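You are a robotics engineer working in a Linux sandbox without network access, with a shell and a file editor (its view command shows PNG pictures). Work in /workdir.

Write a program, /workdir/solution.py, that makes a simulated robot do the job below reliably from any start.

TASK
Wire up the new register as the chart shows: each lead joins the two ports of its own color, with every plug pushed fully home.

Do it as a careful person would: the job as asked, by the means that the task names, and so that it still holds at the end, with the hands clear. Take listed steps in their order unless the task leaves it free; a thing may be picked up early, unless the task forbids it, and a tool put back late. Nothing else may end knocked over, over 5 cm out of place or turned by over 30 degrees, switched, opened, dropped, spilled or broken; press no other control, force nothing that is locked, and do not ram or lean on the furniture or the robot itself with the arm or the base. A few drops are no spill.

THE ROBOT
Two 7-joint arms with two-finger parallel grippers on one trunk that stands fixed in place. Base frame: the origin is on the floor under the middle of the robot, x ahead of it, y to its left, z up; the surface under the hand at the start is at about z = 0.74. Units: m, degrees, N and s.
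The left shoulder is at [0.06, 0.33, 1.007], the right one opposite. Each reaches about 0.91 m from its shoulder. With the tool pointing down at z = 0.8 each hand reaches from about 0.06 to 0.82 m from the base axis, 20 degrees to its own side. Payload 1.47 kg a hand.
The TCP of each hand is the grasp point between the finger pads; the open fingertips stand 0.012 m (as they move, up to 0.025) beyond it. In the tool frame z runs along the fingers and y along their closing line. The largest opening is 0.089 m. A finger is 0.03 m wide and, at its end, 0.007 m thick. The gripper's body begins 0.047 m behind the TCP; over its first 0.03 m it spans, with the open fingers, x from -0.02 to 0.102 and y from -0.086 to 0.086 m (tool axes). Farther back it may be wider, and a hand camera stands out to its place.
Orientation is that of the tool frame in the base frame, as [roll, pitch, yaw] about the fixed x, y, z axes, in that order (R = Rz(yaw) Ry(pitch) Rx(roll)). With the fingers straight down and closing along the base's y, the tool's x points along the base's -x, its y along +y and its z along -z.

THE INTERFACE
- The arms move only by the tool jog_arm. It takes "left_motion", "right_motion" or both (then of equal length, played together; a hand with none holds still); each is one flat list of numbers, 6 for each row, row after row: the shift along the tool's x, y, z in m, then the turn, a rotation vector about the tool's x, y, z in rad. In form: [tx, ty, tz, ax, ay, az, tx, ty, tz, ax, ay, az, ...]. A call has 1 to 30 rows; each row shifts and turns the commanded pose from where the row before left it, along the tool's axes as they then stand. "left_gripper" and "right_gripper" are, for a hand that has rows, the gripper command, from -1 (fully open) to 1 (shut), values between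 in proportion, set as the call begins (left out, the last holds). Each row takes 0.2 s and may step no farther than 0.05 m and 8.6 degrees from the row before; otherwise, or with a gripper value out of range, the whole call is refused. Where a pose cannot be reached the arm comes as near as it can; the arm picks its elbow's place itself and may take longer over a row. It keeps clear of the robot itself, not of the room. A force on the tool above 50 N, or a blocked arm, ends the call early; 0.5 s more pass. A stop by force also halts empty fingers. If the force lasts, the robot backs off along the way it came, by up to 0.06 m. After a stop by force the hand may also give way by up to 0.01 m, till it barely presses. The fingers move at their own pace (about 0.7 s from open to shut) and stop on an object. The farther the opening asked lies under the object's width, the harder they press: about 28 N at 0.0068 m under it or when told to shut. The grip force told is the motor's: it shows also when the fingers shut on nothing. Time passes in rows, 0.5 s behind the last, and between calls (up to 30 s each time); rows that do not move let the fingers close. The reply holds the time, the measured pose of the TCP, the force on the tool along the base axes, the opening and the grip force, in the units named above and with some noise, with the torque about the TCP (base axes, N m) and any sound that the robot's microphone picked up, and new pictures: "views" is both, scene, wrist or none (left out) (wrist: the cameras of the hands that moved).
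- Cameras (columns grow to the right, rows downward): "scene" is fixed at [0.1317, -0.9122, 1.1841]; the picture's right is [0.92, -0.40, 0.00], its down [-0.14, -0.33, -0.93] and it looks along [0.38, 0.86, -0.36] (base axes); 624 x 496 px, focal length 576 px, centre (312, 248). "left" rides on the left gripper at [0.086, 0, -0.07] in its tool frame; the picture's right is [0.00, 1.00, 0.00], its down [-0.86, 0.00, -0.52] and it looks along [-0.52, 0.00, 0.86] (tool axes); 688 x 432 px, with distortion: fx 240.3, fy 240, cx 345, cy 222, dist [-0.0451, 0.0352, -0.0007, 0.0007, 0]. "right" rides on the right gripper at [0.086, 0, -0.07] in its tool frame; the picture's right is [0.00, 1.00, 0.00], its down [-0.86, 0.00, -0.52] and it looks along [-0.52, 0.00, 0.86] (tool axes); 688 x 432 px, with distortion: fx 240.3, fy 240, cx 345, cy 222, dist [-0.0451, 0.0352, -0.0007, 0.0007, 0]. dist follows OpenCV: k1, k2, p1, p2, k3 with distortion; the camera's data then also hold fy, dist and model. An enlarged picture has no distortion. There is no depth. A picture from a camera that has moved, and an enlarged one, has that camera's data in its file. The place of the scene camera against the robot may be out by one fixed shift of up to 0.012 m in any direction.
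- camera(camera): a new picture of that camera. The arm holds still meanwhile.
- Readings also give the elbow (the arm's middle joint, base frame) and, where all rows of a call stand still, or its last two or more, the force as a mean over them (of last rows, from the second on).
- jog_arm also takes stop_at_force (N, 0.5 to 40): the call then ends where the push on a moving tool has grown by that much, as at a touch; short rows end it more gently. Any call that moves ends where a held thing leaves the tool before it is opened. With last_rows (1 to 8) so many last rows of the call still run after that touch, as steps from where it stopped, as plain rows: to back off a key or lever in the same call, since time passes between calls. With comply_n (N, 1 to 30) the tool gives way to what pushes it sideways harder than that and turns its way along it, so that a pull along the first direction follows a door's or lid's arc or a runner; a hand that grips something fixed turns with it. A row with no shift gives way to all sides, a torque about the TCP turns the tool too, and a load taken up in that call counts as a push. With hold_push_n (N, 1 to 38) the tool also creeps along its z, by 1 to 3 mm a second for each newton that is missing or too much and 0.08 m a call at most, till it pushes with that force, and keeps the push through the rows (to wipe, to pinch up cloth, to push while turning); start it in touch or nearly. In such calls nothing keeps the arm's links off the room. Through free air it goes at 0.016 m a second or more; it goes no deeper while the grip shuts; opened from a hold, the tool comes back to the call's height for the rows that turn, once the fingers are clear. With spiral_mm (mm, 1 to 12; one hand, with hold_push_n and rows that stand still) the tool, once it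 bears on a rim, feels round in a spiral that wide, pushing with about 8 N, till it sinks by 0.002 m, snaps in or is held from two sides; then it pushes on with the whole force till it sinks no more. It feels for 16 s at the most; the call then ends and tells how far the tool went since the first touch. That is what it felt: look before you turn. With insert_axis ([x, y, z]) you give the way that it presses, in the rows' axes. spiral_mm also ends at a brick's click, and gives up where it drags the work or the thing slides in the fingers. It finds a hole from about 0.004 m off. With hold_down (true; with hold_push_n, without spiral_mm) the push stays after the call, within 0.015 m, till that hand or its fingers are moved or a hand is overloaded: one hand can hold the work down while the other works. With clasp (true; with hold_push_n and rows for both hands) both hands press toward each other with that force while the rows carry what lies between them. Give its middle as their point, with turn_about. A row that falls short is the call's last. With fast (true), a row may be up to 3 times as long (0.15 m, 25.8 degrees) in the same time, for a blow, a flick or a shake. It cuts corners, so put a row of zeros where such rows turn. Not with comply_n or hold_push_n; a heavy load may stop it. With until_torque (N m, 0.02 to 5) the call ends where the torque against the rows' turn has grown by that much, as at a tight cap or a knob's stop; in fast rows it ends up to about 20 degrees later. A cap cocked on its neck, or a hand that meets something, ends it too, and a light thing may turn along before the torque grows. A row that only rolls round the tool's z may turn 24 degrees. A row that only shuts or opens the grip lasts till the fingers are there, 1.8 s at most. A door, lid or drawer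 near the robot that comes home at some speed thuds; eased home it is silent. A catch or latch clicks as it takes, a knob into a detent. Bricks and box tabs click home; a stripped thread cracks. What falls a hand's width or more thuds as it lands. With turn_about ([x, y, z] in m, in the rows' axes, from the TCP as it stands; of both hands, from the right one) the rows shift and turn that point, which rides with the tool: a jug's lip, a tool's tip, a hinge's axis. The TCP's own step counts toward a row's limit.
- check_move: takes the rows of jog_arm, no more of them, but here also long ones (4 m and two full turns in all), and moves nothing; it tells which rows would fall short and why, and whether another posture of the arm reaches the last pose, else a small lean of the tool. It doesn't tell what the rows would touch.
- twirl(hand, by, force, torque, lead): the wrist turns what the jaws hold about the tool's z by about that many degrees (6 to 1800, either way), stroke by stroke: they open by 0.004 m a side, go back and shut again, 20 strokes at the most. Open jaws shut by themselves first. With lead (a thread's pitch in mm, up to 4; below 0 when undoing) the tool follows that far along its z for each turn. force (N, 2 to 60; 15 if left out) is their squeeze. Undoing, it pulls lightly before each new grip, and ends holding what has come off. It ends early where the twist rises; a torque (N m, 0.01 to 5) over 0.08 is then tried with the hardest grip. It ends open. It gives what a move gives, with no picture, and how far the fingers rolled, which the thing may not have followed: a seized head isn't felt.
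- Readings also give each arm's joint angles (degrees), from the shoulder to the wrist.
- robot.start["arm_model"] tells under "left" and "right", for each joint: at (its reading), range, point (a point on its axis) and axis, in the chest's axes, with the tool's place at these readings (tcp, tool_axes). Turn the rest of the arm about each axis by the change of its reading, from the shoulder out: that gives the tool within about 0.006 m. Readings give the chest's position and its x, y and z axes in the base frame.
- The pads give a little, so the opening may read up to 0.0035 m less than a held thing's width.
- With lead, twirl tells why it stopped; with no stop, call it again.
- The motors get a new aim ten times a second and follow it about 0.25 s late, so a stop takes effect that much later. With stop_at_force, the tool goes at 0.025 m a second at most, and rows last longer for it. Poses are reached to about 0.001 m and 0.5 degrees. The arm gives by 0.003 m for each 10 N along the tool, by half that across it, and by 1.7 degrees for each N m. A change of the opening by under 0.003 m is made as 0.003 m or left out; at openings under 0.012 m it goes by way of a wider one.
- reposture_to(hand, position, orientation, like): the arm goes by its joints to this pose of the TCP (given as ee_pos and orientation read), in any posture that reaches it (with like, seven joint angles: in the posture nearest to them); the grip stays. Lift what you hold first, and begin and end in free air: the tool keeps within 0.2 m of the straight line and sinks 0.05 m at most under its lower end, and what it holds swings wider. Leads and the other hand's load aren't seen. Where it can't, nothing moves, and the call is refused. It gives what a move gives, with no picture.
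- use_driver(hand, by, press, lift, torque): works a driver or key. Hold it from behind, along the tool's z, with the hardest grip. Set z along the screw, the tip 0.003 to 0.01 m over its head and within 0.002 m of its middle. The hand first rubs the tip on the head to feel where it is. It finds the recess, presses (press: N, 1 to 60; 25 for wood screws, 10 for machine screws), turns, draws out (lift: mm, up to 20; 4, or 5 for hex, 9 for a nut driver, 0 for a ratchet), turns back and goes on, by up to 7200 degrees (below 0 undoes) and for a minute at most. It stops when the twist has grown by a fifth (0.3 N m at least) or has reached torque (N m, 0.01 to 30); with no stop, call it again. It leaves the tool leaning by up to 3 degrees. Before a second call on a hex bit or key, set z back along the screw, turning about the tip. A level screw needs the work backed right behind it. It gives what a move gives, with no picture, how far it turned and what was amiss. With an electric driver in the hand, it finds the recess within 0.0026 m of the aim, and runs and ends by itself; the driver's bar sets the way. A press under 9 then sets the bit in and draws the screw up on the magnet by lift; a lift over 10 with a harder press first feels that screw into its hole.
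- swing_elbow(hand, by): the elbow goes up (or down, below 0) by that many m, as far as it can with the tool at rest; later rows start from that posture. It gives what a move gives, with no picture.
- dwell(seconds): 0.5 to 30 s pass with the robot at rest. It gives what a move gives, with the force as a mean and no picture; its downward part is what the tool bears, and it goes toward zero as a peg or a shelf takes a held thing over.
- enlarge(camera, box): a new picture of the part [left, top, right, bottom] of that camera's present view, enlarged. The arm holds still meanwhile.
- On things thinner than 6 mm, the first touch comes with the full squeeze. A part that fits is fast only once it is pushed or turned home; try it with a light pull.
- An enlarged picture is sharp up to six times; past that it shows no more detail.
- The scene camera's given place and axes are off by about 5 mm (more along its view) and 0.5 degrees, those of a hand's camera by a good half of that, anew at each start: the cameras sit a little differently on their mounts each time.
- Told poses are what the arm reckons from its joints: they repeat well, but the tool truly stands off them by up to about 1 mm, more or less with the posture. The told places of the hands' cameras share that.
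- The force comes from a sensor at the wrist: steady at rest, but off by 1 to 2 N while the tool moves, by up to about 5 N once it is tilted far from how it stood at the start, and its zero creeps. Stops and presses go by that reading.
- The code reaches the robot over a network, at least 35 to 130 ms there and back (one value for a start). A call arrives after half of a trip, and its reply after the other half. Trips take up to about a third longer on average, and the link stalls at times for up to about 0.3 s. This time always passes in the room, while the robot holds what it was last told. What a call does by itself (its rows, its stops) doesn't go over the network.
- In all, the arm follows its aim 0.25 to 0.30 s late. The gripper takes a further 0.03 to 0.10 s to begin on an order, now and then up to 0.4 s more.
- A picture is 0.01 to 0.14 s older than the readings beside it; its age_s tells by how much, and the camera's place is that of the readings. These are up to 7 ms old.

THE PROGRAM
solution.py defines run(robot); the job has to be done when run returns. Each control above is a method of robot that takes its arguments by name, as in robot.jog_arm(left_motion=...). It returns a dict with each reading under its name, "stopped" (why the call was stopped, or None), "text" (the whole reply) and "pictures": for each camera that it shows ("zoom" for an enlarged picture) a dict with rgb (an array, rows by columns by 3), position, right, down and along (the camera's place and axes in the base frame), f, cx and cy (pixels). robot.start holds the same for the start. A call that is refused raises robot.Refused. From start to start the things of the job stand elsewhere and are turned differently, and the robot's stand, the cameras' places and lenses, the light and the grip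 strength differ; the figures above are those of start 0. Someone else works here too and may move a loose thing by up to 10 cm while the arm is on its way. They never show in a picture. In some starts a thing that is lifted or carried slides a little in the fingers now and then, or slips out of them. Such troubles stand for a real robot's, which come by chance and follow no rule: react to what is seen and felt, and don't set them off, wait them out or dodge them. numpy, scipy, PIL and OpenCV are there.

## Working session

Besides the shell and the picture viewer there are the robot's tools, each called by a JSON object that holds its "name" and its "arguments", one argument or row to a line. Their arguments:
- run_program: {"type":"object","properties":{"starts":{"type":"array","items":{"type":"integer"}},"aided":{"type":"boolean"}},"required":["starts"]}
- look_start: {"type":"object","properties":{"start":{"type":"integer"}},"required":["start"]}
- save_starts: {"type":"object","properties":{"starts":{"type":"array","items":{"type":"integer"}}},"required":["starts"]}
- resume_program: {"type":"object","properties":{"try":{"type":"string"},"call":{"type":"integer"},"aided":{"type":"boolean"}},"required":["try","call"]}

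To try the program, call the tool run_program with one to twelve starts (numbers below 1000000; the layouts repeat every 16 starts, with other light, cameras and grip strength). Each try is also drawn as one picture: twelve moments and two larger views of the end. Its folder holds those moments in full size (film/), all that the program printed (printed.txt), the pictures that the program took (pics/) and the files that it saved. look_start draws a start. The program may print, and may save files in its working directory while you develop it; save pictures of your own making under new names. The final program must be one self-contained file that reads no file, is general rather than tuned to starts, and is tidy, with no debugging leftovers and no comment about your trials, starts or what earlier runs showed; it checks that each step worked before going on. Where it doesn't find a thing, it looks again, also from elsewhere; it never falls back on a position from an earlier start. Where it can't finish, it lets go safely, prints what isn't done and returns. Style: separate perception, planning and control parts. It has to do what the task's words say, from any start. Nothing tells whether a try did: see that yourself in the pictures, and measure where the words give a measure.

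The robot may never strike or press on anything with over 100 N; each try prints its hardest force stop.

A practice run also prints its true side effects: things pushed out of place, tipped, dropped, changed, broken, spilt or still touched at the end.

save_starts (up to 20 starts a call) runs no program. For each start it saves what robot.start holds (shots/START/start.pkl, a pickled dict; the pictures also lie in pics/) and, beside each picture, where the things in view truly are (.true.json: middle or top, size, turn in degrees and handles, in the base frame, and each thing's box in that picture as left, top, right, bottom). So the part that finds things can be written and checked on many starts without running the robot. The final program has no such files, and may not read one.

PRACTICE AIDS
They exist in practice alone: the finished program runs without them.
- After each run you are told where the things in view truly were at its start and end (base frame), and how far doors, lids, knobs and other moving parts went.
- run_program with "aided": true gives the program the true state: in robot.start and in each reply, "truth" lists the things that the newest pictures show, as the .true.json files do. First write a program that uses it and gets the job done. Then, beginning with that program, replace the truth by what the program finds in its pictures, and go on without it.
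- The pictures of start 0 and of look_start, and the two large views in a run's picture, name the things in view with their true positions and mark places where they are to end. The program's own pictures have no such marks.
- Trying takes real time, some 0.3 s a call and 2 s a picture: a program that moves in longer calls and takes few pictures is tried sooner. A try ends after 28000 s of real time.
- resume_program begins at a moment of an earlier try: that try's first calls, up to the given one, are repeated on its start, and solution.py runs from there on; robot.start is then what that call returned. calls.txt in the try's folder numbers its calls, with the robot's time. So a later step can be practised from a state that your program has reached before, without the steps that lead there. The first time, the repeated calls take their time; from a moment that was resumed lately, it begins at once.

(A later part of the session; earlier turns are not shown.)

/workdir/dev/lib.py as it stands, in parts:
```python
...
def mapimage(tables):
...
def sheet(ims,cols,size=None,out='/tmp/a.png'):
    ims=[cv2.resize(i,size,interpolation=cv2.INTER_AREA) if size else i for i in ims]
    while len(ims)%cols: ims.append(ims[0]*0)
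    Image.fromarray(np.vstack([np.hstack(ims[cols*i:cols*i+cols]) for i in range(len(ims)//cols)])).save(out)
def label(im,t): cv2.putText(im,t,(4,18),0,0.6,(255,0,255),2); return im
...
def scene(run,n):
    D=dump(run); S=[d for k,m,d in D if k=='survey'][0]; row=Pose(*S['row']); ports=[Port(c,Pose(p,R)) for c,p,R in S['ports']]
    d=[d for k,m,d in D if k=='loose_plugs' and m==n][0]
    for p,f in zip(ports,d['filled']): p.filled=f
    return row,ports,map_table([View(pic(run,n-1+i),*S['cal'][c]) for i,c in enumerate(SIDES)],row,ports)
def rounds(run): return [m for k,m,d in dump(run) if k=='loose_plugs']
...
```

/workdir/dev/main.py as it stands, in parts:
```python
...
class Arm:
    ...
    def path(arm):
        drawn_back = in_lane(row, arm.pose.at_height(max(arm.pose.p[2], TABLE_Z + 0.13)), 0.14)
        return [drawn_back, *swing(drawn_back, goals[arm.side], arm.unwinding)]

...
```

{"name": "run_program", "arguments": {
  "starts": [1,4,11,12,13,17,20,27,28,29],
  "aided": true
}}

```text
start 1: the program ran to its end; ended at 89 s after 30 calls; force stops 0; side effects: none; picture: runs/035_start1/film.png
truly, at the start (base frame, m): white lead middle [0.457, 0.227, 0.743]; white plug middle [0.429, 0.061, 0.746], turned 177.0 degrees; white plug middle [0.471, 0.112, 0.746], turned 177.0 degrees; blue lead middle [0.455, -0.395, 0.743]; blue plug middle [0.541, -0.253, 0.745], turned -37.0 degrees; blue plug middle [0.542, -0.316, 0.745], turned -38.0 degrees; red lead middle [0.363, 0.145, 0.743]; red plug middle [0.334, -0.021, 0.745], turned 176.0 degrees; red plug middle [0.377, 0.03, 0.745], turned 176.0 degrees; green lead middle [0.538, -0.255, 0.745]; green plug middle [0.478, -0.102, 0.745], turned 21.0 degrees; green plug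 middle [0.534, -0.138, 0.745], turned 21.0 degrees; orange lead middle [0.52, 0.154, 0.743]; orange plug middle [0.509, -0.016, 0.747], turned -178.0 degrees; orange plug middle [0.546, 0.039, 0.747], turned -178.0 degrees; yellow lead middle [0.373, -0.365, 0.744]
truly, at the end (base frame, m): white lead middle [0.46, 0.226, 0.743]; white plug middle [0.438, 0.058, 0.746], turned 173.0 degrees; white plug middle [0.471, 0.112, 0.746], turned 177.0 degrees; blue lead middle [0.419, 0.024, 0.746]; blue plug middle [0.419, -0.144, 0.747], turned -178.0 degrees; blue plug middle [0.409, -0.086, 0.745], turned 169.0 degrees; red lead middle [0.363, 0.145, 0.743]; red plug middle [0.334, -0.021, 0.745], turned 176.0 degrees; red plug middle [0.377, 0.03, 0.745], turned 176.0 degrees; green lead middle [0.471, -0.286, 0.743]; green plug middle [0.474, -0.124, 0.745], turned -5.0 degrees; green plug middle [0.525, -0.173, 0.745], turned -13.0 degrees; orange lead middle [0.52, 0.154, 0.743]; orange plug middle [0.509, -0.016, 0.747], turned -178.0 degrees; orange plug middle [0.546, 0.039, 0.747], turned -178.0 degrees; yellow lead middle [0.397, -0.354, 0.743]
variant 0 /workdir/runs/035_start1
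clock 88.5 calls 30

start 4: the program ran to its end; ended at 86 s after 33 calls; force stops 0; side effects: none; picture: runs/035_start4/film.png
truly, at the start (base frame, m): white lead middle [0.348, 0.159, 0.753]; white plug middle [0.43, 0.02, 0.746], turned -85.0 degrees; white plug middle [0.429, 0.075, 0.746], turned 102.0 degrees; blue lead middle [0.458, -0.337, 0.743]; blue plug middle [0.496, -0.173, 0.745], turned -18.0 degrees; blue plug middle [0.515, -0.236, 0.745], turned -20.0 degrees; red lead middle [0.269, 0.195, 0.724]; red plug middle [0.346, 0.033, 0.745], turned -155.0 degrees; red plug middle [0.334, 0.138, 0.746], turned -162.0 degrees; green lead middle [0.401, -0.342, 0.743]; green plug middle [0.372, -0.176, 0.745], turned 4.0 degrees; green plug middle [0.415, -0.227, 0.745], turned 3.0 degrees; orange lead middle [0.48, 0.094, 0.743]; orange plug middle [0.501, -0.076, 0.747], turned -167.0 degrees; orange plug middle [0.527, -0.014, 0.747], turned -167.0 degrees; yellow lead middle [0.282, -0.411, 0.736]
truly, at the end (base frame, m): white lead middle [0.348, 0.159, 0.753]; white plug middle [0.43, 0.02, 0.746], turned -85.0 degrees; white plug middle [0.429, 0.075, 0.746], turned 102.0 degrees; blue lead middle [0.502, -0.036, 0.746]; blue plug middle [0.523, -0.204, 0.749], turned 169.0 degrees; blue plug middle [0.478, -0.147, 0.745], turned 178.0 degrees; red lead middle [0.269, 0.195, 0.724]; red plug middle [0.346, 0.033, 0.745], turned -155.0 degrees; red plug middle [0.334, 0.138, 0.746], turned -162.0 degrees; green lead middle [0.494, -0.213, 0.752]; green plug middle [0.353, -0.216, 0.747], turned 48.0 degrees; green plug middle [0.422, -0.249, 0.745], turned 72.0 degrees; orange lead middle [0.481, 0.094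, 0.743]; orange plug middle [0.501, -0.076, 0.747], turned -167.0 degrees; orange plug middle [0.528, -0.014, 0.747], turned -171.0 degrees; yellow lead middle [0.282, -0.411, 0.736]
variant 1 /workdir/runs/035_start4
clock 85.8 calls 33

start 11: the program ran to its end; ended at 91 s after 32 calls; force stops 0; side effects: none; picture: runs/035_start11/film.png
truly, at the start (base frame, m): white lead middle [0.375, 0.254, 0.743]; white plug middle [0.372, 0.085, 0.746], turned -175.0 degrees; white plug middle [0.406, 0.142, 0.746], turned -175.0 degrees; blue lead middle [0.479, -0.366, 0.743]; blue plug middle [0.458, -0.201, 0.745], turned 1.0 degrees; blue plug middle [0.498, -0.251, 0.745], turned 1.0 degrees; red lead middle [0.312, 0.075, 0.743]; red plug middle [0.283, -0.091, 0.745], turned 176.0 degrees; red plug middle [0.326, -0.04, 0.745], turned 176.0 degrees; green lead middle [0.455, -0.233, 0.743]; green plug middle [0.436, -0.065, 0.745], turned 1.0 degrees; green plug middle [0.476, -0.119, 0.745], turned 1.0 degrees; orange lead middle [0.468, 0.204, 0.743]; orange plug middle [0.456, 0.033, 0.747], turned -178.0 degrees; orange plug middle [0.493, 0.088, 0.747], turned -178.0 degrees; yellow lead middle [0.313, -0.335, 0.743]
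truly, at the end (base frame, m): white lead middle [0.375, 0.254, 0.743]; white plug middle [0.372, 0.085, 0.746], turned -175.0 degrees; white plug middle [0.406, 0.142, 0.746], turned -175.0 degrees; blue lead middle [0.369, 0.036, 0.759]; blue plug middle [0.373, -0.13, 0.753], turned 93.0 degrees; blue plug middle [0.369, -0.08, 0.749], turned 112.0 degrees; red lead middle [0.312, 0.075, 0.743]; red plug middle [0.283, -0.091, 0.745], turned 176.0 degrees; red plug middle [0.326, -0.04, 0.745], turned 176.0 degrees; green lead middle [0.455, -0.233, 0.743]; green plug middle [0.436, -0.065, 0.745], turned 1.0 degrees; green plug middle [0.476, -0.119, 0.745], turned 1.0 degrees; orange lead middle [0.468, 0.204, 0.743]; orange plug middle [0.456, 0.033, 0.747], turned -178.0 degrees; orange plug middle [0.493, 0.088, 0.747], turned -178.0 degrees; yellow lead middle [0.313, -0.335, 0.743]
variant 0 /workdir/runs/035_start11
clock 90.9 calls 32

start 12: the program ran to its end; ended at 33 s after 20 calls; force stops 0; side effects: none; picture: runs/035_start12/film.png
truly, at the start (base frame, m): white lead middle [0.35, 0.121, 0.743]; white plug middle [0.34, -0.048, 0.746], turned -177.0 degrees; white plug middle [0.376, 0.008, 0.746], turned -177.0 degrees; blue lead middle [0.412, -0.325, 0.744]; blue plug middle [0.454, -0.159, 0.745], turned -24.0 degrees; blue plug middle [0.47, -0.231, 0.745], turned -8.0 degrees; red lead middle [0.291, 0.16, 0.743]; red plug middle [0.275, -0.008, 0.745], turned -179.0 degrees; red plug middle [0.314, 0.046, 0.745], turned -179.0 degrees; green lead middle [0.386, -0.34, 0.744]; green plug middle [0.367, -0.172, 0.745], turned -2.0 degrees; green plug middle [0.404, -0.227, 0.746], turned -2.0 degrees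; orange lead middle [0.494, 0.134, 0.743]; orange plug middle [0.446, -0.027, 0.747], turned 163.0 degrees; orange plug middle [0.499, 0.014, 0.747], turned 163.0 degrees; yellow lead middle [0.254, -0.307, 0.742]
truly, at the end (base frame, m): white lead middle [0.35, 0.121, 0.743]; white plug middle [0.34, -0.048, 0.746], turned -177.0 degrees; white plug middle [0.376, 0.008, 0.746], turned -177.0 degrees; blue lead middle [0.413, -0.325, 0.744]; blue plug middle [0.454, -0.159, 0.745], turned -24.0 degrees; blue plug middle [0.47, -0.231, 0.745], turned -9.0 degrees; red lead middle [0.291, 0.16, 0.743]; red plug middle [0.275, -0.008, 0.745], turned -179.0 degrees; red plug middle [0.314, 0.046, 0.745], turned -179.0 degrees; green lead middle [0.387, -0.341, 0.743]; green plug middle [0.367, -0.172, 0.745], turned -2.0 degrees; green plug middle [0.404, -0.229, 0.746], turned 1.0 degrees; orange lead middle [0.494, 0.134, 0.743]; orange plug middle [0.446, -0.027, 0.747], turned 163.0 degrees; orange plug middle [0.499, 0.014, 0.747], turned 163.0 degrees; yellow lead middle [0.254, -0.307, 0.742]
variant 0 /workdir/runs/035_start12
a finger came down on something
clock 32.9 calls 20

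start 13: the program ran to its end; ended at 86 s after 34 calls; force stops 0; side effects: none; picture: runs/035_start13/film.png
truly, at the start (base frame, m): white lead middle [0.395, 0.21, 0.743]; white plug middle [0.351, 0.047, 0.746], turned 171.0 degrees; white plug middle [0.398, 0.094, 0.746], turned 171.0 degrees; blue lead middle [0.41, -0.247, 0.744]; blue plug middle [0.477, -0.094, 0.746], turned -31.0 degrees; blue plug middle [0.489, -0.159, 0.746], turned -30.0 degrees; red lead middle [0.327, 0.306, 0.743]; red plug middle [0.31, 0.138, 0.745], turned 180.0 degrees; red plug middle [0.349, 0.192, 0.745], turned 180.0 degrees; green lead middle [0.426, -0.174, 0.743]; green plug middle [0.351, -0.024, 0.745], turned 21.0 degrees; green plug middle [0.407, -0.059, 0.745], turned 22.0 degrees; orange lead middle [0.437, 0.188, 0.743]; orange plug middle [0.429, 0.02, 0.747], turned -156.0 degrees; orange plug middle [0.443, 0.085, 0.747], turned -156.0 degrees; yellow lead middle [0.262, -0.241, 0.743]
truly, at the end (base frame, m): white lead middle [0.394, 0.21, 0.743]; white plug middle [0.346, 0.047, 0.746], turned 170.0 degrees; white plug middle [0.398, 0.094, 0.746], turned 171.0 degrees; blue lead middle [0.371, -0.022, 0.754]; blue plug middle [0.381, -0.196, 0.752], turned 97.0 degrees; blue plug middle [0.373, -0.127, 0.749], turned 156.0 degrees; red lead middle [0.327, 0.306, 0.743]; red plug middle [0.31, 0.138, 0.745], turned 180.0 degrees; red plug middle [0.349, 0.192, 0.745], turned 180.0 degrees; green lead middle [0.391, -0.21, 0.743]; green plug middle [0.351, -0.057, 0.745], turned -1.0 degrees; green plug middle [0.397, -0.084, 0.745], turned 4.0 degrees; orange lead middle [0.437, 0.188, 0.743]; orange plug middle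 [0.429, 0.02, 0.747], turned -156.0 degrees; orange plug middle [0.443, 0.085, 0.747], turned -156.0 degrees; yellow lead middle [0.262, -0.241, 0.743]
variant 1 /workdir/runs/035_start13
clock 85.8 calls 34

start 17: the program ran to its end; ended at 87 s after 31 calls; force stops 0; side effects: none; picture: runs/035_start17/film.png
truly, at the start (base frame, m): white lead middle [0.457, 0.227, 0.743]; white plug middle [0.429, 0.061, 0.746], turned 177.0 degrees; white plug middle [0.471, 0.112, 0.746], turned 177.0 degrees; blue lead middle [0.455, -0.395, 0.743]; blue plug middle [0.541, -0.253, 0.745], turned -37.0 degrees; blue plug middle [0.542, -0.316, 0.745], turned -38.0 degrees; red lead middle [0.363, 0.145, 0.743]; red plug middle [0.334, -0.021, 0.745], turned 176.0 degrees; red plug middle [0.377, 0.03, 0.745], turned 176.0 degrees; green lead middle [0.538, -0.255, 0.745]; green plug middle [0.478, -0.102, 0.745], turned 21.0 degrees; green plug middle [0.534, -0.138, 0.745], turned 21.0 degrees; orange lead middle [0.52, 0.154, 0.743]; orange plug middle [0.509, -0.016, 0.747], turned -178.0 degrees; orange plug middle [0.546, 0.039, 0.747], turned -178.0 degrees; yellow lead middle [0.373, -0.365, 0.744]
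truly, at the end (base frame, m): white lead middle [0.457, 0.227, 0.743]; white plug middle [0.429, 0.061, 0.746], turned 177.0 degrees; white plug middle [0.471, 0.112, 0.746], turned 177.0 degrees; blue lead middle [0.416, 0.022, 0.751]; blue plug middle [0.416, -0.144, 0.749], turned 147.0 degrees; blue plug middle [0.427, -0.092, 0.749], turned 136.0 degrees; red lead middle [0.363, 0.145, 0.743]; red plug middle [0.334, -0.021, 0.745], turned 176.0 degrees; red plug middle [0.377, 0.03, 0.745], turned 176.0 degrees; green lead middle [0.493, -0.28, 0.743]; green plug middle [0.476, -0.119, 0.745], turned 2.0 degrees; green plug middle [0.53, -0.162, 0.745], turned -3.0 degrees; orange lead middle [0.52, 0.154, 0.743]; orange plug middle [0.509, -0.016, 0.747], turned -178.0 degrees; orange plug middle [0.546, 0.039, 0.747], turned -178.0 degrees; yellow lead middle [0.373, -0.374, 0.743]
variant 1 /workdir/runs/035_start17
clock 86.8 calls 31

start 20: the program ran to its end; ended at 86 s after 30 calls; force stops 0; side effects: none; picture: runs/035_start20/film.png
truly, at the start (base frame, m): white lead middle [0.348, 0.159, 0.753]; white plug middle [0.43, 0.02, 0.746], turned -85.0 degrees; white plug middle [0.429, 0.075, 0.746], turned 102.0 degrees; blue lead middle [0.458, -0.337, 0.743]; blue plug middle [0.496, -0.173, 0.745], turned -18.0 degrees; blue plug middle [0.515, -0.236, 0.745], turned -20.0 degrees; red lead middle [0.269, 0.195, 0.724]; red plug middle [0.346, 0.033, 0.745], turned -155.0 degrees; red plug middle [0.334, 0.138, 0.746], turned -162.0 degrees; green lead middle [0.401, -0.342, 0.743]; green plug middle [0.372, -0.176, 0.745], turned 4.0 degrees; green plug middle [0.415, -0.227, 0.745], turned 3.0 degrees;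 orange lead middle [0.48, 0.094, 0.743]; orange plug middle [0.501, -0.076, 0.747], turned -167.0 degrees; orange plug middle [0.527, -0.014, 0.747], turned -167.0 degrees; yellow lead middle [0.282, -0.411, 0.736]
truly, at the end (base frame, m): white lead middle [0.348, 0.159, 0.753]; white plug middle [0.43, 0.02, 0.746], turned -85.0 degrees; white plug middle [0.429, 0.075, 0.746], turned 102.0 degrees; blue lead middle [0.502, -0.034, 0.746]; blue plug middle [0.518, -0.204, 0.749], turned -164.0 degrees; blue plug middle [0.488, -0.144, 0.745], turned -180.0 degrees; red lead middle [0.269, 0.195, 0.724]; red plug middle [0.346, 0.033, 0.745], turned -155.0 degrees; red plug middle [0.334, 0.138, 0.746], turned -162.0 degrees; green lead middle [0.492, -0.196, 0.755]; green plug middle [0.346, -0.201, 0.747], turned 62.0 degrees; green plug middle [0.422, -0.238, 0.747], turned 70.0 degrees; orange lead middle [0.482, 0.094, 0.743]; orange plug middle [0.501, -0.076, 0.747], turned -170.0 degrees; orange plug middle [0.528, -0.014, 0.747], turned -170.0 degrees; yellow lead middle [0.282, -0.411, 0.736]
variant 0 /workdir/runs/035_start20
clock 85.7 calls 30

start 27: the program ran to its end; ended at 92 s after 31 calls; force stops 0; side effects: none; picture: runs/035_start27/film.png
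truly, at the start (base frame, m): white lead middle [0.375, 0.254, 0.743]; white plug middle [0.372, 0.085, 0.746], turned -175.0 degrees; white plug middle [0.406, 0.142, 0.746], turned -175.0 degrees; blue lead middle [0.479, -0.367, 0.743]; blue plug middle [0.458, -0.201, 0.745], turned 1.0 degrees; blue plug middle [0.498, -0.251, 0.745], turned 1.0 degrees; red lead middle [0.312, 0.075, 0.743]; red plug middle [0.283, -0.091, 0.745], turned 176.0 degrees; red plug middle [0.326, -0.04, 0.745], turned 176.0 degrees; green lead middle [0.455, -0.233, 0.743]; green plug middle [0.436, -0.065, 0.745], turned 1.0 degrees; green plug middle [0.476, -0.119, 0.745], turned 1.0 degrees; orange lead middle [0.468, 0.203, 0.743]; orange plug middle [0.456, 0.033, 0.747], turned -178.0 degrees; orange plug middle [0.493, 0.088, 0.747], turned -178.0 degrees; yellow lead middle [0.313, -0.335, 0.743]
truly, at the end (base frame, m): white lead middle [0.375, 0.254, 0.743]; white plug middle [0.372, 0.085, 0.746], turned -174.0 degrees; white plug middle [0.406, 0.142, 0.746], turned -175.0 degrees; blue lead middle [0.372, 0.049, 0.757]; blue plug middle [0.38, -0.117, 0.752], turned 95.0 degrees; blue plug middle [0.371, -0.065, 0.749], turned 134.0 degrees; red lead middle [0.312, 0.075, 0.743]; red plug middle [0.283, -0.091, 0.745], turned 176.0 degrees; red plug middle [0.326, -0.04, 0.745], turned 176.0 degrees; green lead middle [0.455, -0.233, 0.743]; green plug middle [0.436, -0.065, 0.745], turned 1.0 degrees; green plug middle [0.476, -0.119, 0.745], turned 1.0 degrees; orange lead middle [0.468, 0.203, 0.743]; orange plug middle [0.456, 0.033, 0.747], turned -178.0 degrees; orange plug middle [0.493, 0.088, 0.747], turned -178.0 degrees; yellow lead middle [0.313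, -0.335, 0.743]
variant 1 /workdir/runs/035_start27
clock 91.6 calls 31

start 28: the program ran to its end; ended at 37 s after 21 calls; force stops 0; side effects: none; picture: runs/035_start28/film.png
truly, at the start (base frame, m): white lead middle [0.35, 0.121, 0.743]; white plug middle [0.34, -0.048, 0.746], turned -177.0 degrees; white plug middle [0.376, 0.008, 0.746], turned -177.0 degrees; blue lead middle [0.412, -0.325, 0.744]; blue plug middle [0.454, -0.159, 0.745], turned -24.0 degrees; blue plug middle [0.47, -0.231, 0.745], turned -8.0 degrees; red lead middle [0.291, 0.16, 0.743]; red plug middle [0.275, -0.008, 0.745], turned -179.0 degrees; red plug middle [0.314, 0.046, 0.745], turned -179.0 degrees; green lead middle [0.386, -0.34, 0.744]; green plug middle [0.367, -0.172, 0.745], turned -2.0 degrees; green plug middle [0.404, -0.227, 0.746], turned -2.0 degrees; orange lead middle [0.494, 0.134, 0.743]; orange plug middle [0.446, -0.027, 0.747], turned 163.0 degrees; orange plug middle [0.499, 0.014, 0.747], turned 163.0 degrees; yellow lead middle [0.254, -0.307, 0.742]
truly, at the end (base frame, m): white lead middle [0.35, 0.121, 0.743]; white plug middle [0.34, -0.048, 0.746], turned -177.0 degrees; white plug middle [0.376, 0.008, 0.746], turned -177.0 degrees; blue lead middle [0.412, -0.325, 0.744]; blue plug middle [0.454, -0.159, 0.745], turned -24.0 degrees; blue plug middle [0.47, -0.231, 0.745], turned -9.0 degrees; red lead middle [0.291, 0.16, 0.743]; red plug middle [0.275, -0.008, 0.745], turned -179.0 degrees; red plug middle [0.314, 0.046, 0.745], turned -179.0 degrees; green lead middle [0.386, -0.34, 0.743]; green plug middle [0.367, -0.172, 0.745], turned -2.0 degrees; green plug middle [0.404, -0.228, 0.746],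 turned 0.0 degrees; orange lead middle [0.494, 0.134, 0.743]; orange plug middle [0.446, -0.027, 0.747], turned 163.0 degrees; orange plug middle [0.499, 0.014, 0.747], turned 163.0 degrees; yellow lead middle [0.254, -0.307, 0.742]
variant 1 /workdir/runs/035_start28
a finger came down on something
clock 36.6 calls 21

start 29: the program ran to its end; ended at 83 s after 31 calls; force stops 0; side effects: none; picture: runs/035_start29/film.png
truly, at the start (base frame, m): white lead middle [0.395, 0.21, 0.743]; white plug middle [0.351, 0.047, 0.746], turned 171.0 degrees; white plug middle [0.398, 0.094, 0.746], turned 171.0 degrees; blue lead middle [0.41, -0.247, 0.744]; blue plug middle [0.477, -0.094, 0.746], turned -31.0 degrees; blue plug middle [0.489, -0.159, 0.746], turned -30.0 degrees; red lead middle [0.327, 0.306, 0.743]; red plug middle [0.31, 0.138, 0.745], turned 180.0 degrees; red plug middle [0.349, 0.192, 0.745], turned 180.0 degrees; green lead middle [0.426, -0.174, 0.743]; green plug middle [0.351, -0.024, 0.745], turned 21.0 degrees; green plug middle [0.407, -0.059, 0.745], turned 22.0 degrees; orange lead middle [0.437, 0.188, 0.743]; orange plug middle [0.429, 0.02, 0.747], turned -156.0 degrees; orange plug middle [0.443, 0.085, 0.747], turned -156.0 degrees; yellow lead middle [0.262, -0.241, 0.743]
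truly, at the end (base frame, m): white lead middle [0.394, 0.21, 0.743]; white plug middle [0.345, 0.047, 0.746], turned 170.0 degrees; white plug middle [0.398, 0.094, 0.746], turned 171.0 degrees; blue lead middle [0.371, -0.028, 0.754]; blue plug middle [0.372, -0.196, 0.752], turned 92.0 degrees; blue plug middle [0.375, -0.14, 0.749], turned 26.0 degrees; red lead middle [0.327, 0.306, 0.743]; red plug middle [0.31, 0.138, 0.745], turned 180.0 degrees; red plug middle [0.349, 0.192, 0.745], turned 180.0 degrees; green lead middle [0.377, -0.205, 0.743]; green plug middle [0.353, -0.044, 0.745], turned 4.0 degrees; green plug middle [0.396, -0.085, 0.745], turned -1.0 degrees; orange lead middle [0.437, 0.188, 0.743]; orange plug middle [0.429, 0.02, 0.747], turned -156.0 degrees; orange plug middle [0.443, 0.085, 0.747], turned -156.0 degrees; yellow lead middle [0.262, -0.241, 0.743]
variant 0 /workdir/runs/035_start29
clock 83.0 calls 31
```

```bash
cd /workdir; cat > /tmp/t.py <<'E'
import sys; sys.path.insert(0,'/workdir/dev')
from lib import *
ims=[]
for s in [1,17,20,4,11,27,29,13]:
    run=f'035_start{s}'
    n=rounds(run)[-1]; row,ports,T=scene(run,n)
    im=np.ascontiguousarray(mapimage(T)[::-1,::-1][:,250:1100]); im=label(cv2.resize(im,(600,250),interpolation=cv2.INTER_AREA),run)
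    sc=[np.array(Image.open(f).convert('RGB')) for f in sorted(glob.glob(f'runs/{run}/pics/*scene.png')) if '000_' not in f]
    ims.append(np.hstack([cv2.resize(x,(314,250),interpolation=cv2.INTER_AREA) for x in sc]+[im]))
sheet(ims,1)
E
python /tmp/t.py
```

```text
(no output)
```

View /tmp/a.png

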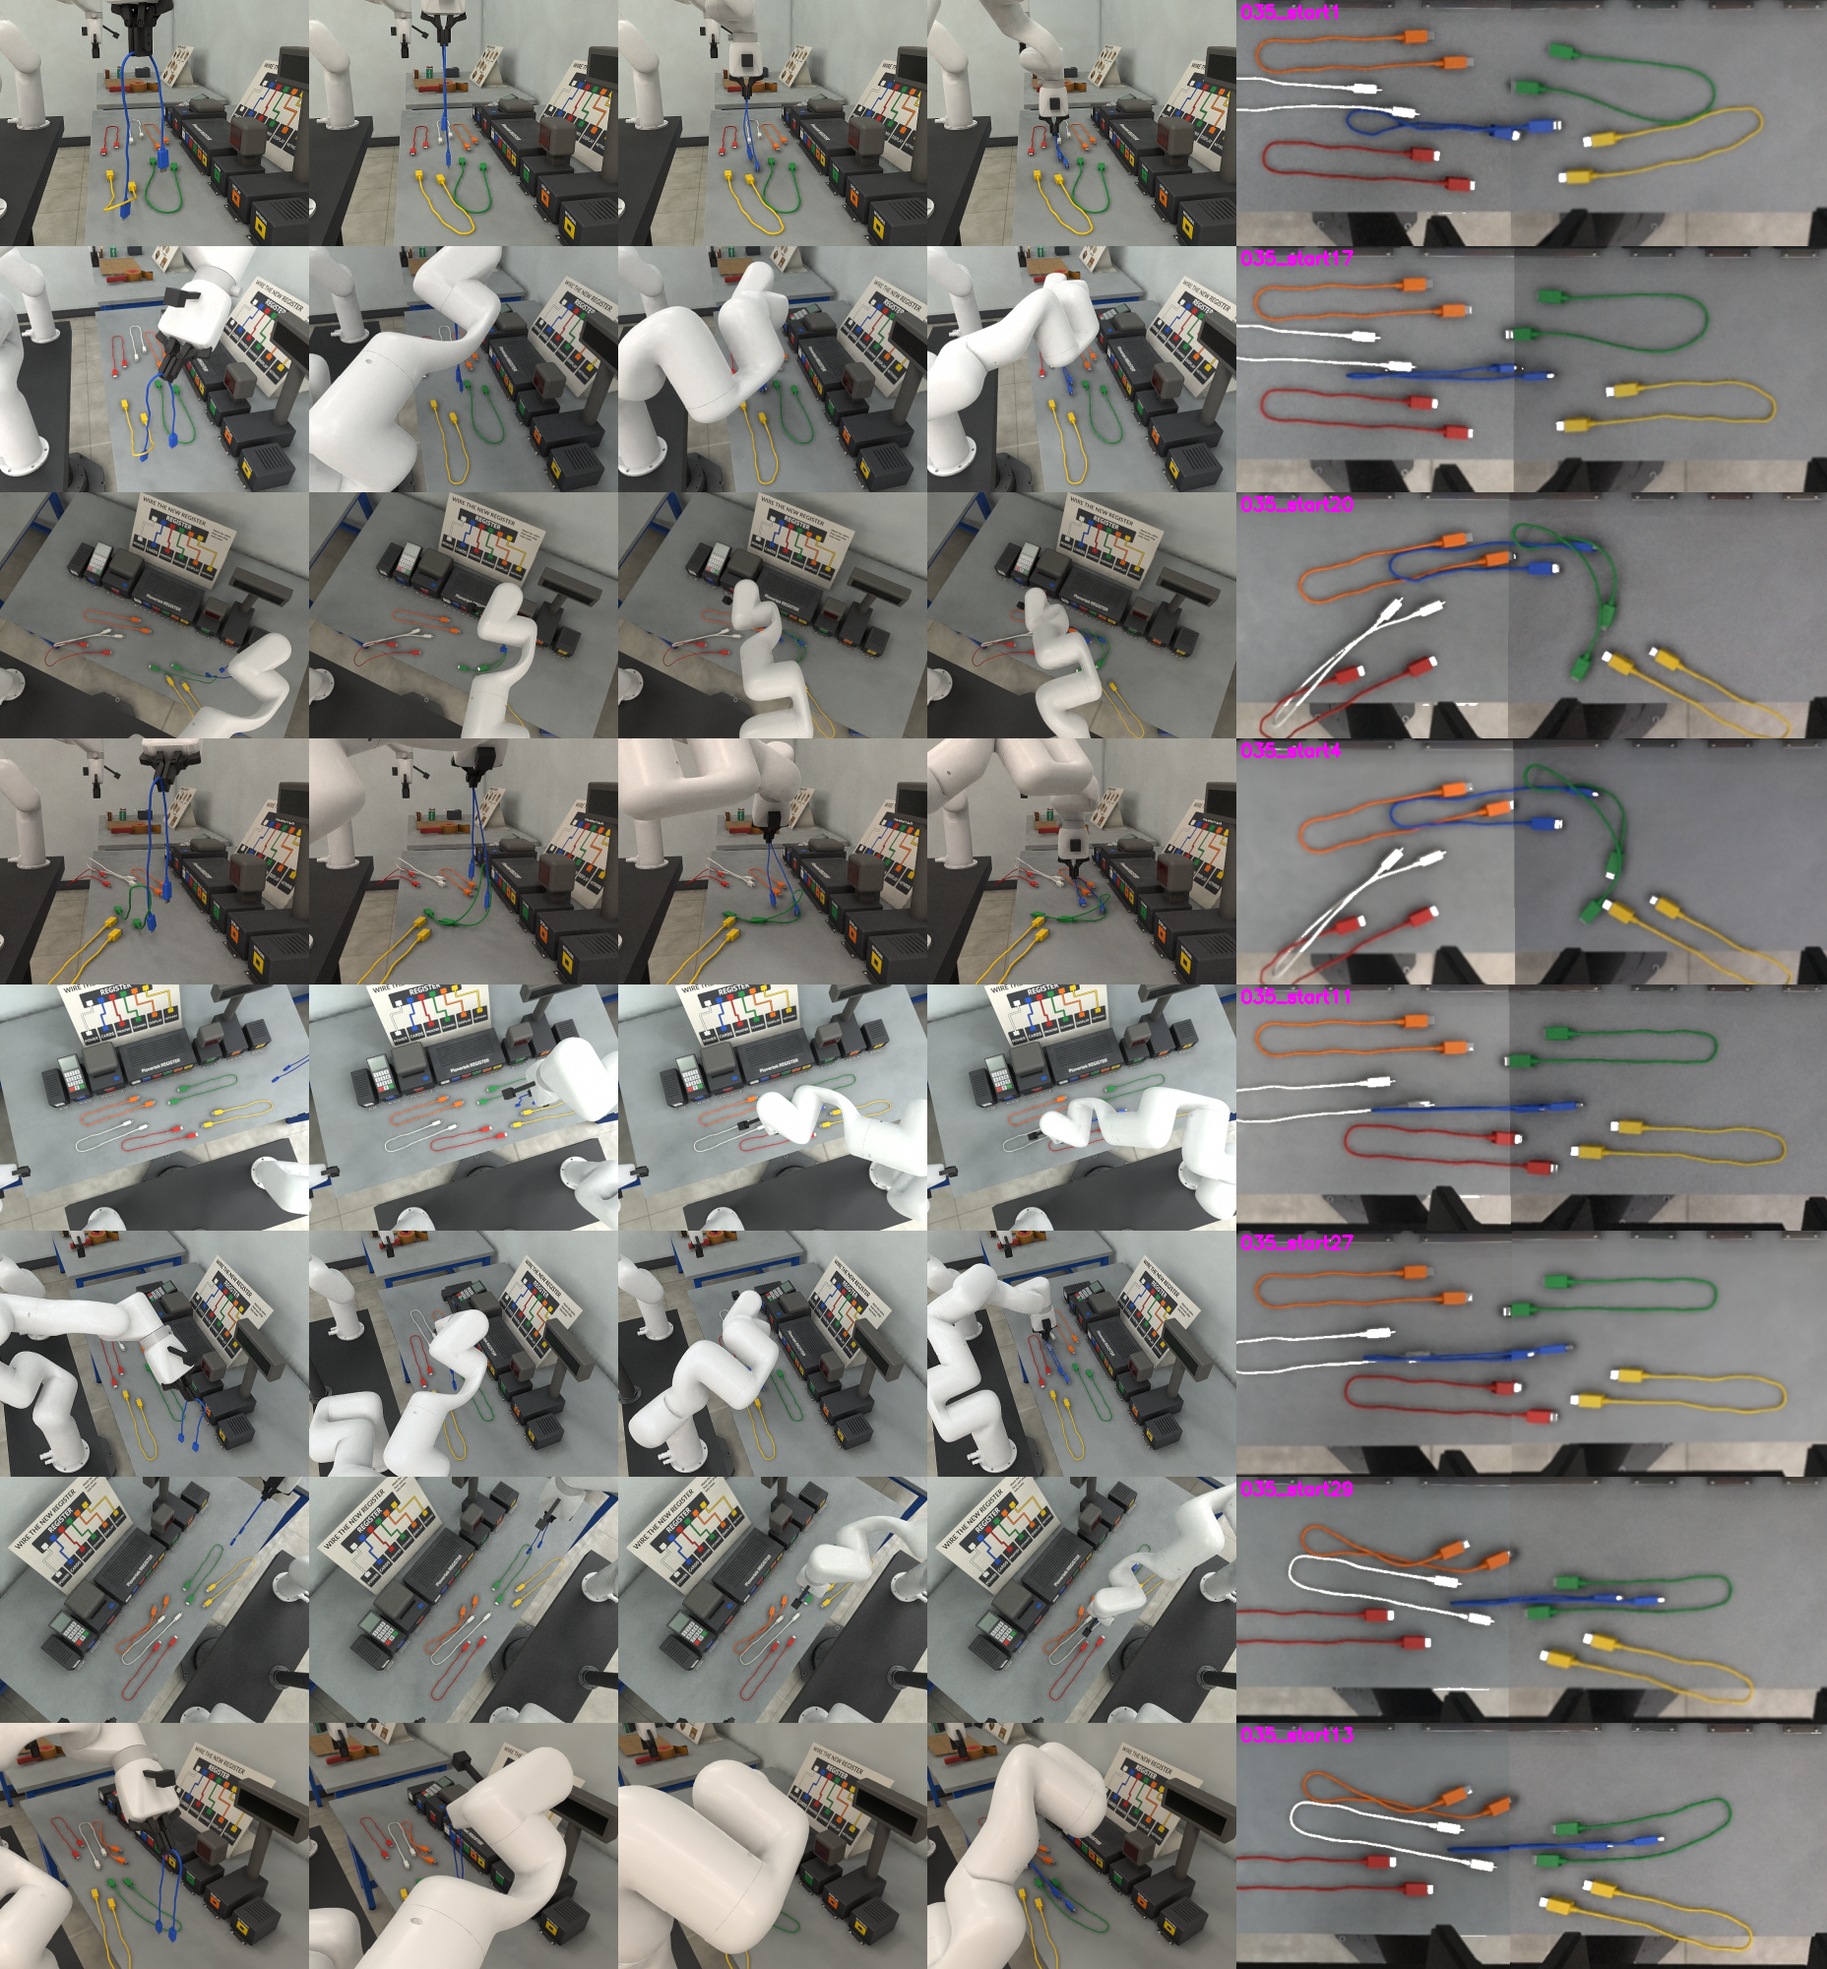

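```bash
cd /workdir; cat > /tmp/t.py <<'E'
import sys; sys.path.insert(0,'/workdir/dev')
from lib import *
ims=[]
run='034_start125'
for i,n in enumerate(rounds(run)):
    if i in (7,8,9,10,13,14,15,18,19,22,23,25,26,27,29,31):
        row,ports,T=scene(run,n)
        im=np.ascontiguousarray(mapimage(T)[::-1,::-1][:300,420:880]); ims.append(label(im,f'{i}'))
sheet(ims,4)
E
python /tmp/t.py; grep held_truth runs/034_start125/log.txt
```

```text
held_truth: []
held_truth: [([0.348, 0.192, 0.746], 90, [0.74, 0.751])]
held_truth: [([0.407, -0.06, 0.746], 90, [0.74, 0.751])]
held_truth: [([0.351, 0.047, 0.747], 90, [0.74, 0.753])]
held_truth: [([0.491, -0.1, 0.747], 87, [0.739, 0.754])]
held_truth: [([0.423, -0.02, 0.749], 83, [0.74, 0.758])]
held_truth: [([0.424, 0.023, 0.747], 90, [0.74, 0.754])]
held_truth: [([0.456, 0.014, 0.747], 90, [0.74, 0.754])]
held_truth: [([0.381, -0.028, 0.749], 78, [0.738, 0.759])]
held_truth: [([0.431, 0.01, 0.748], 79, [0.738, 0.759])]
held_truth: [([0.461, 0.007, 0.751], 70, [0.737, 0.765])]
held_truth: [([0.476, 0.025, 0.751], 67, [0.737, 0.766])]
held_truth: []
```

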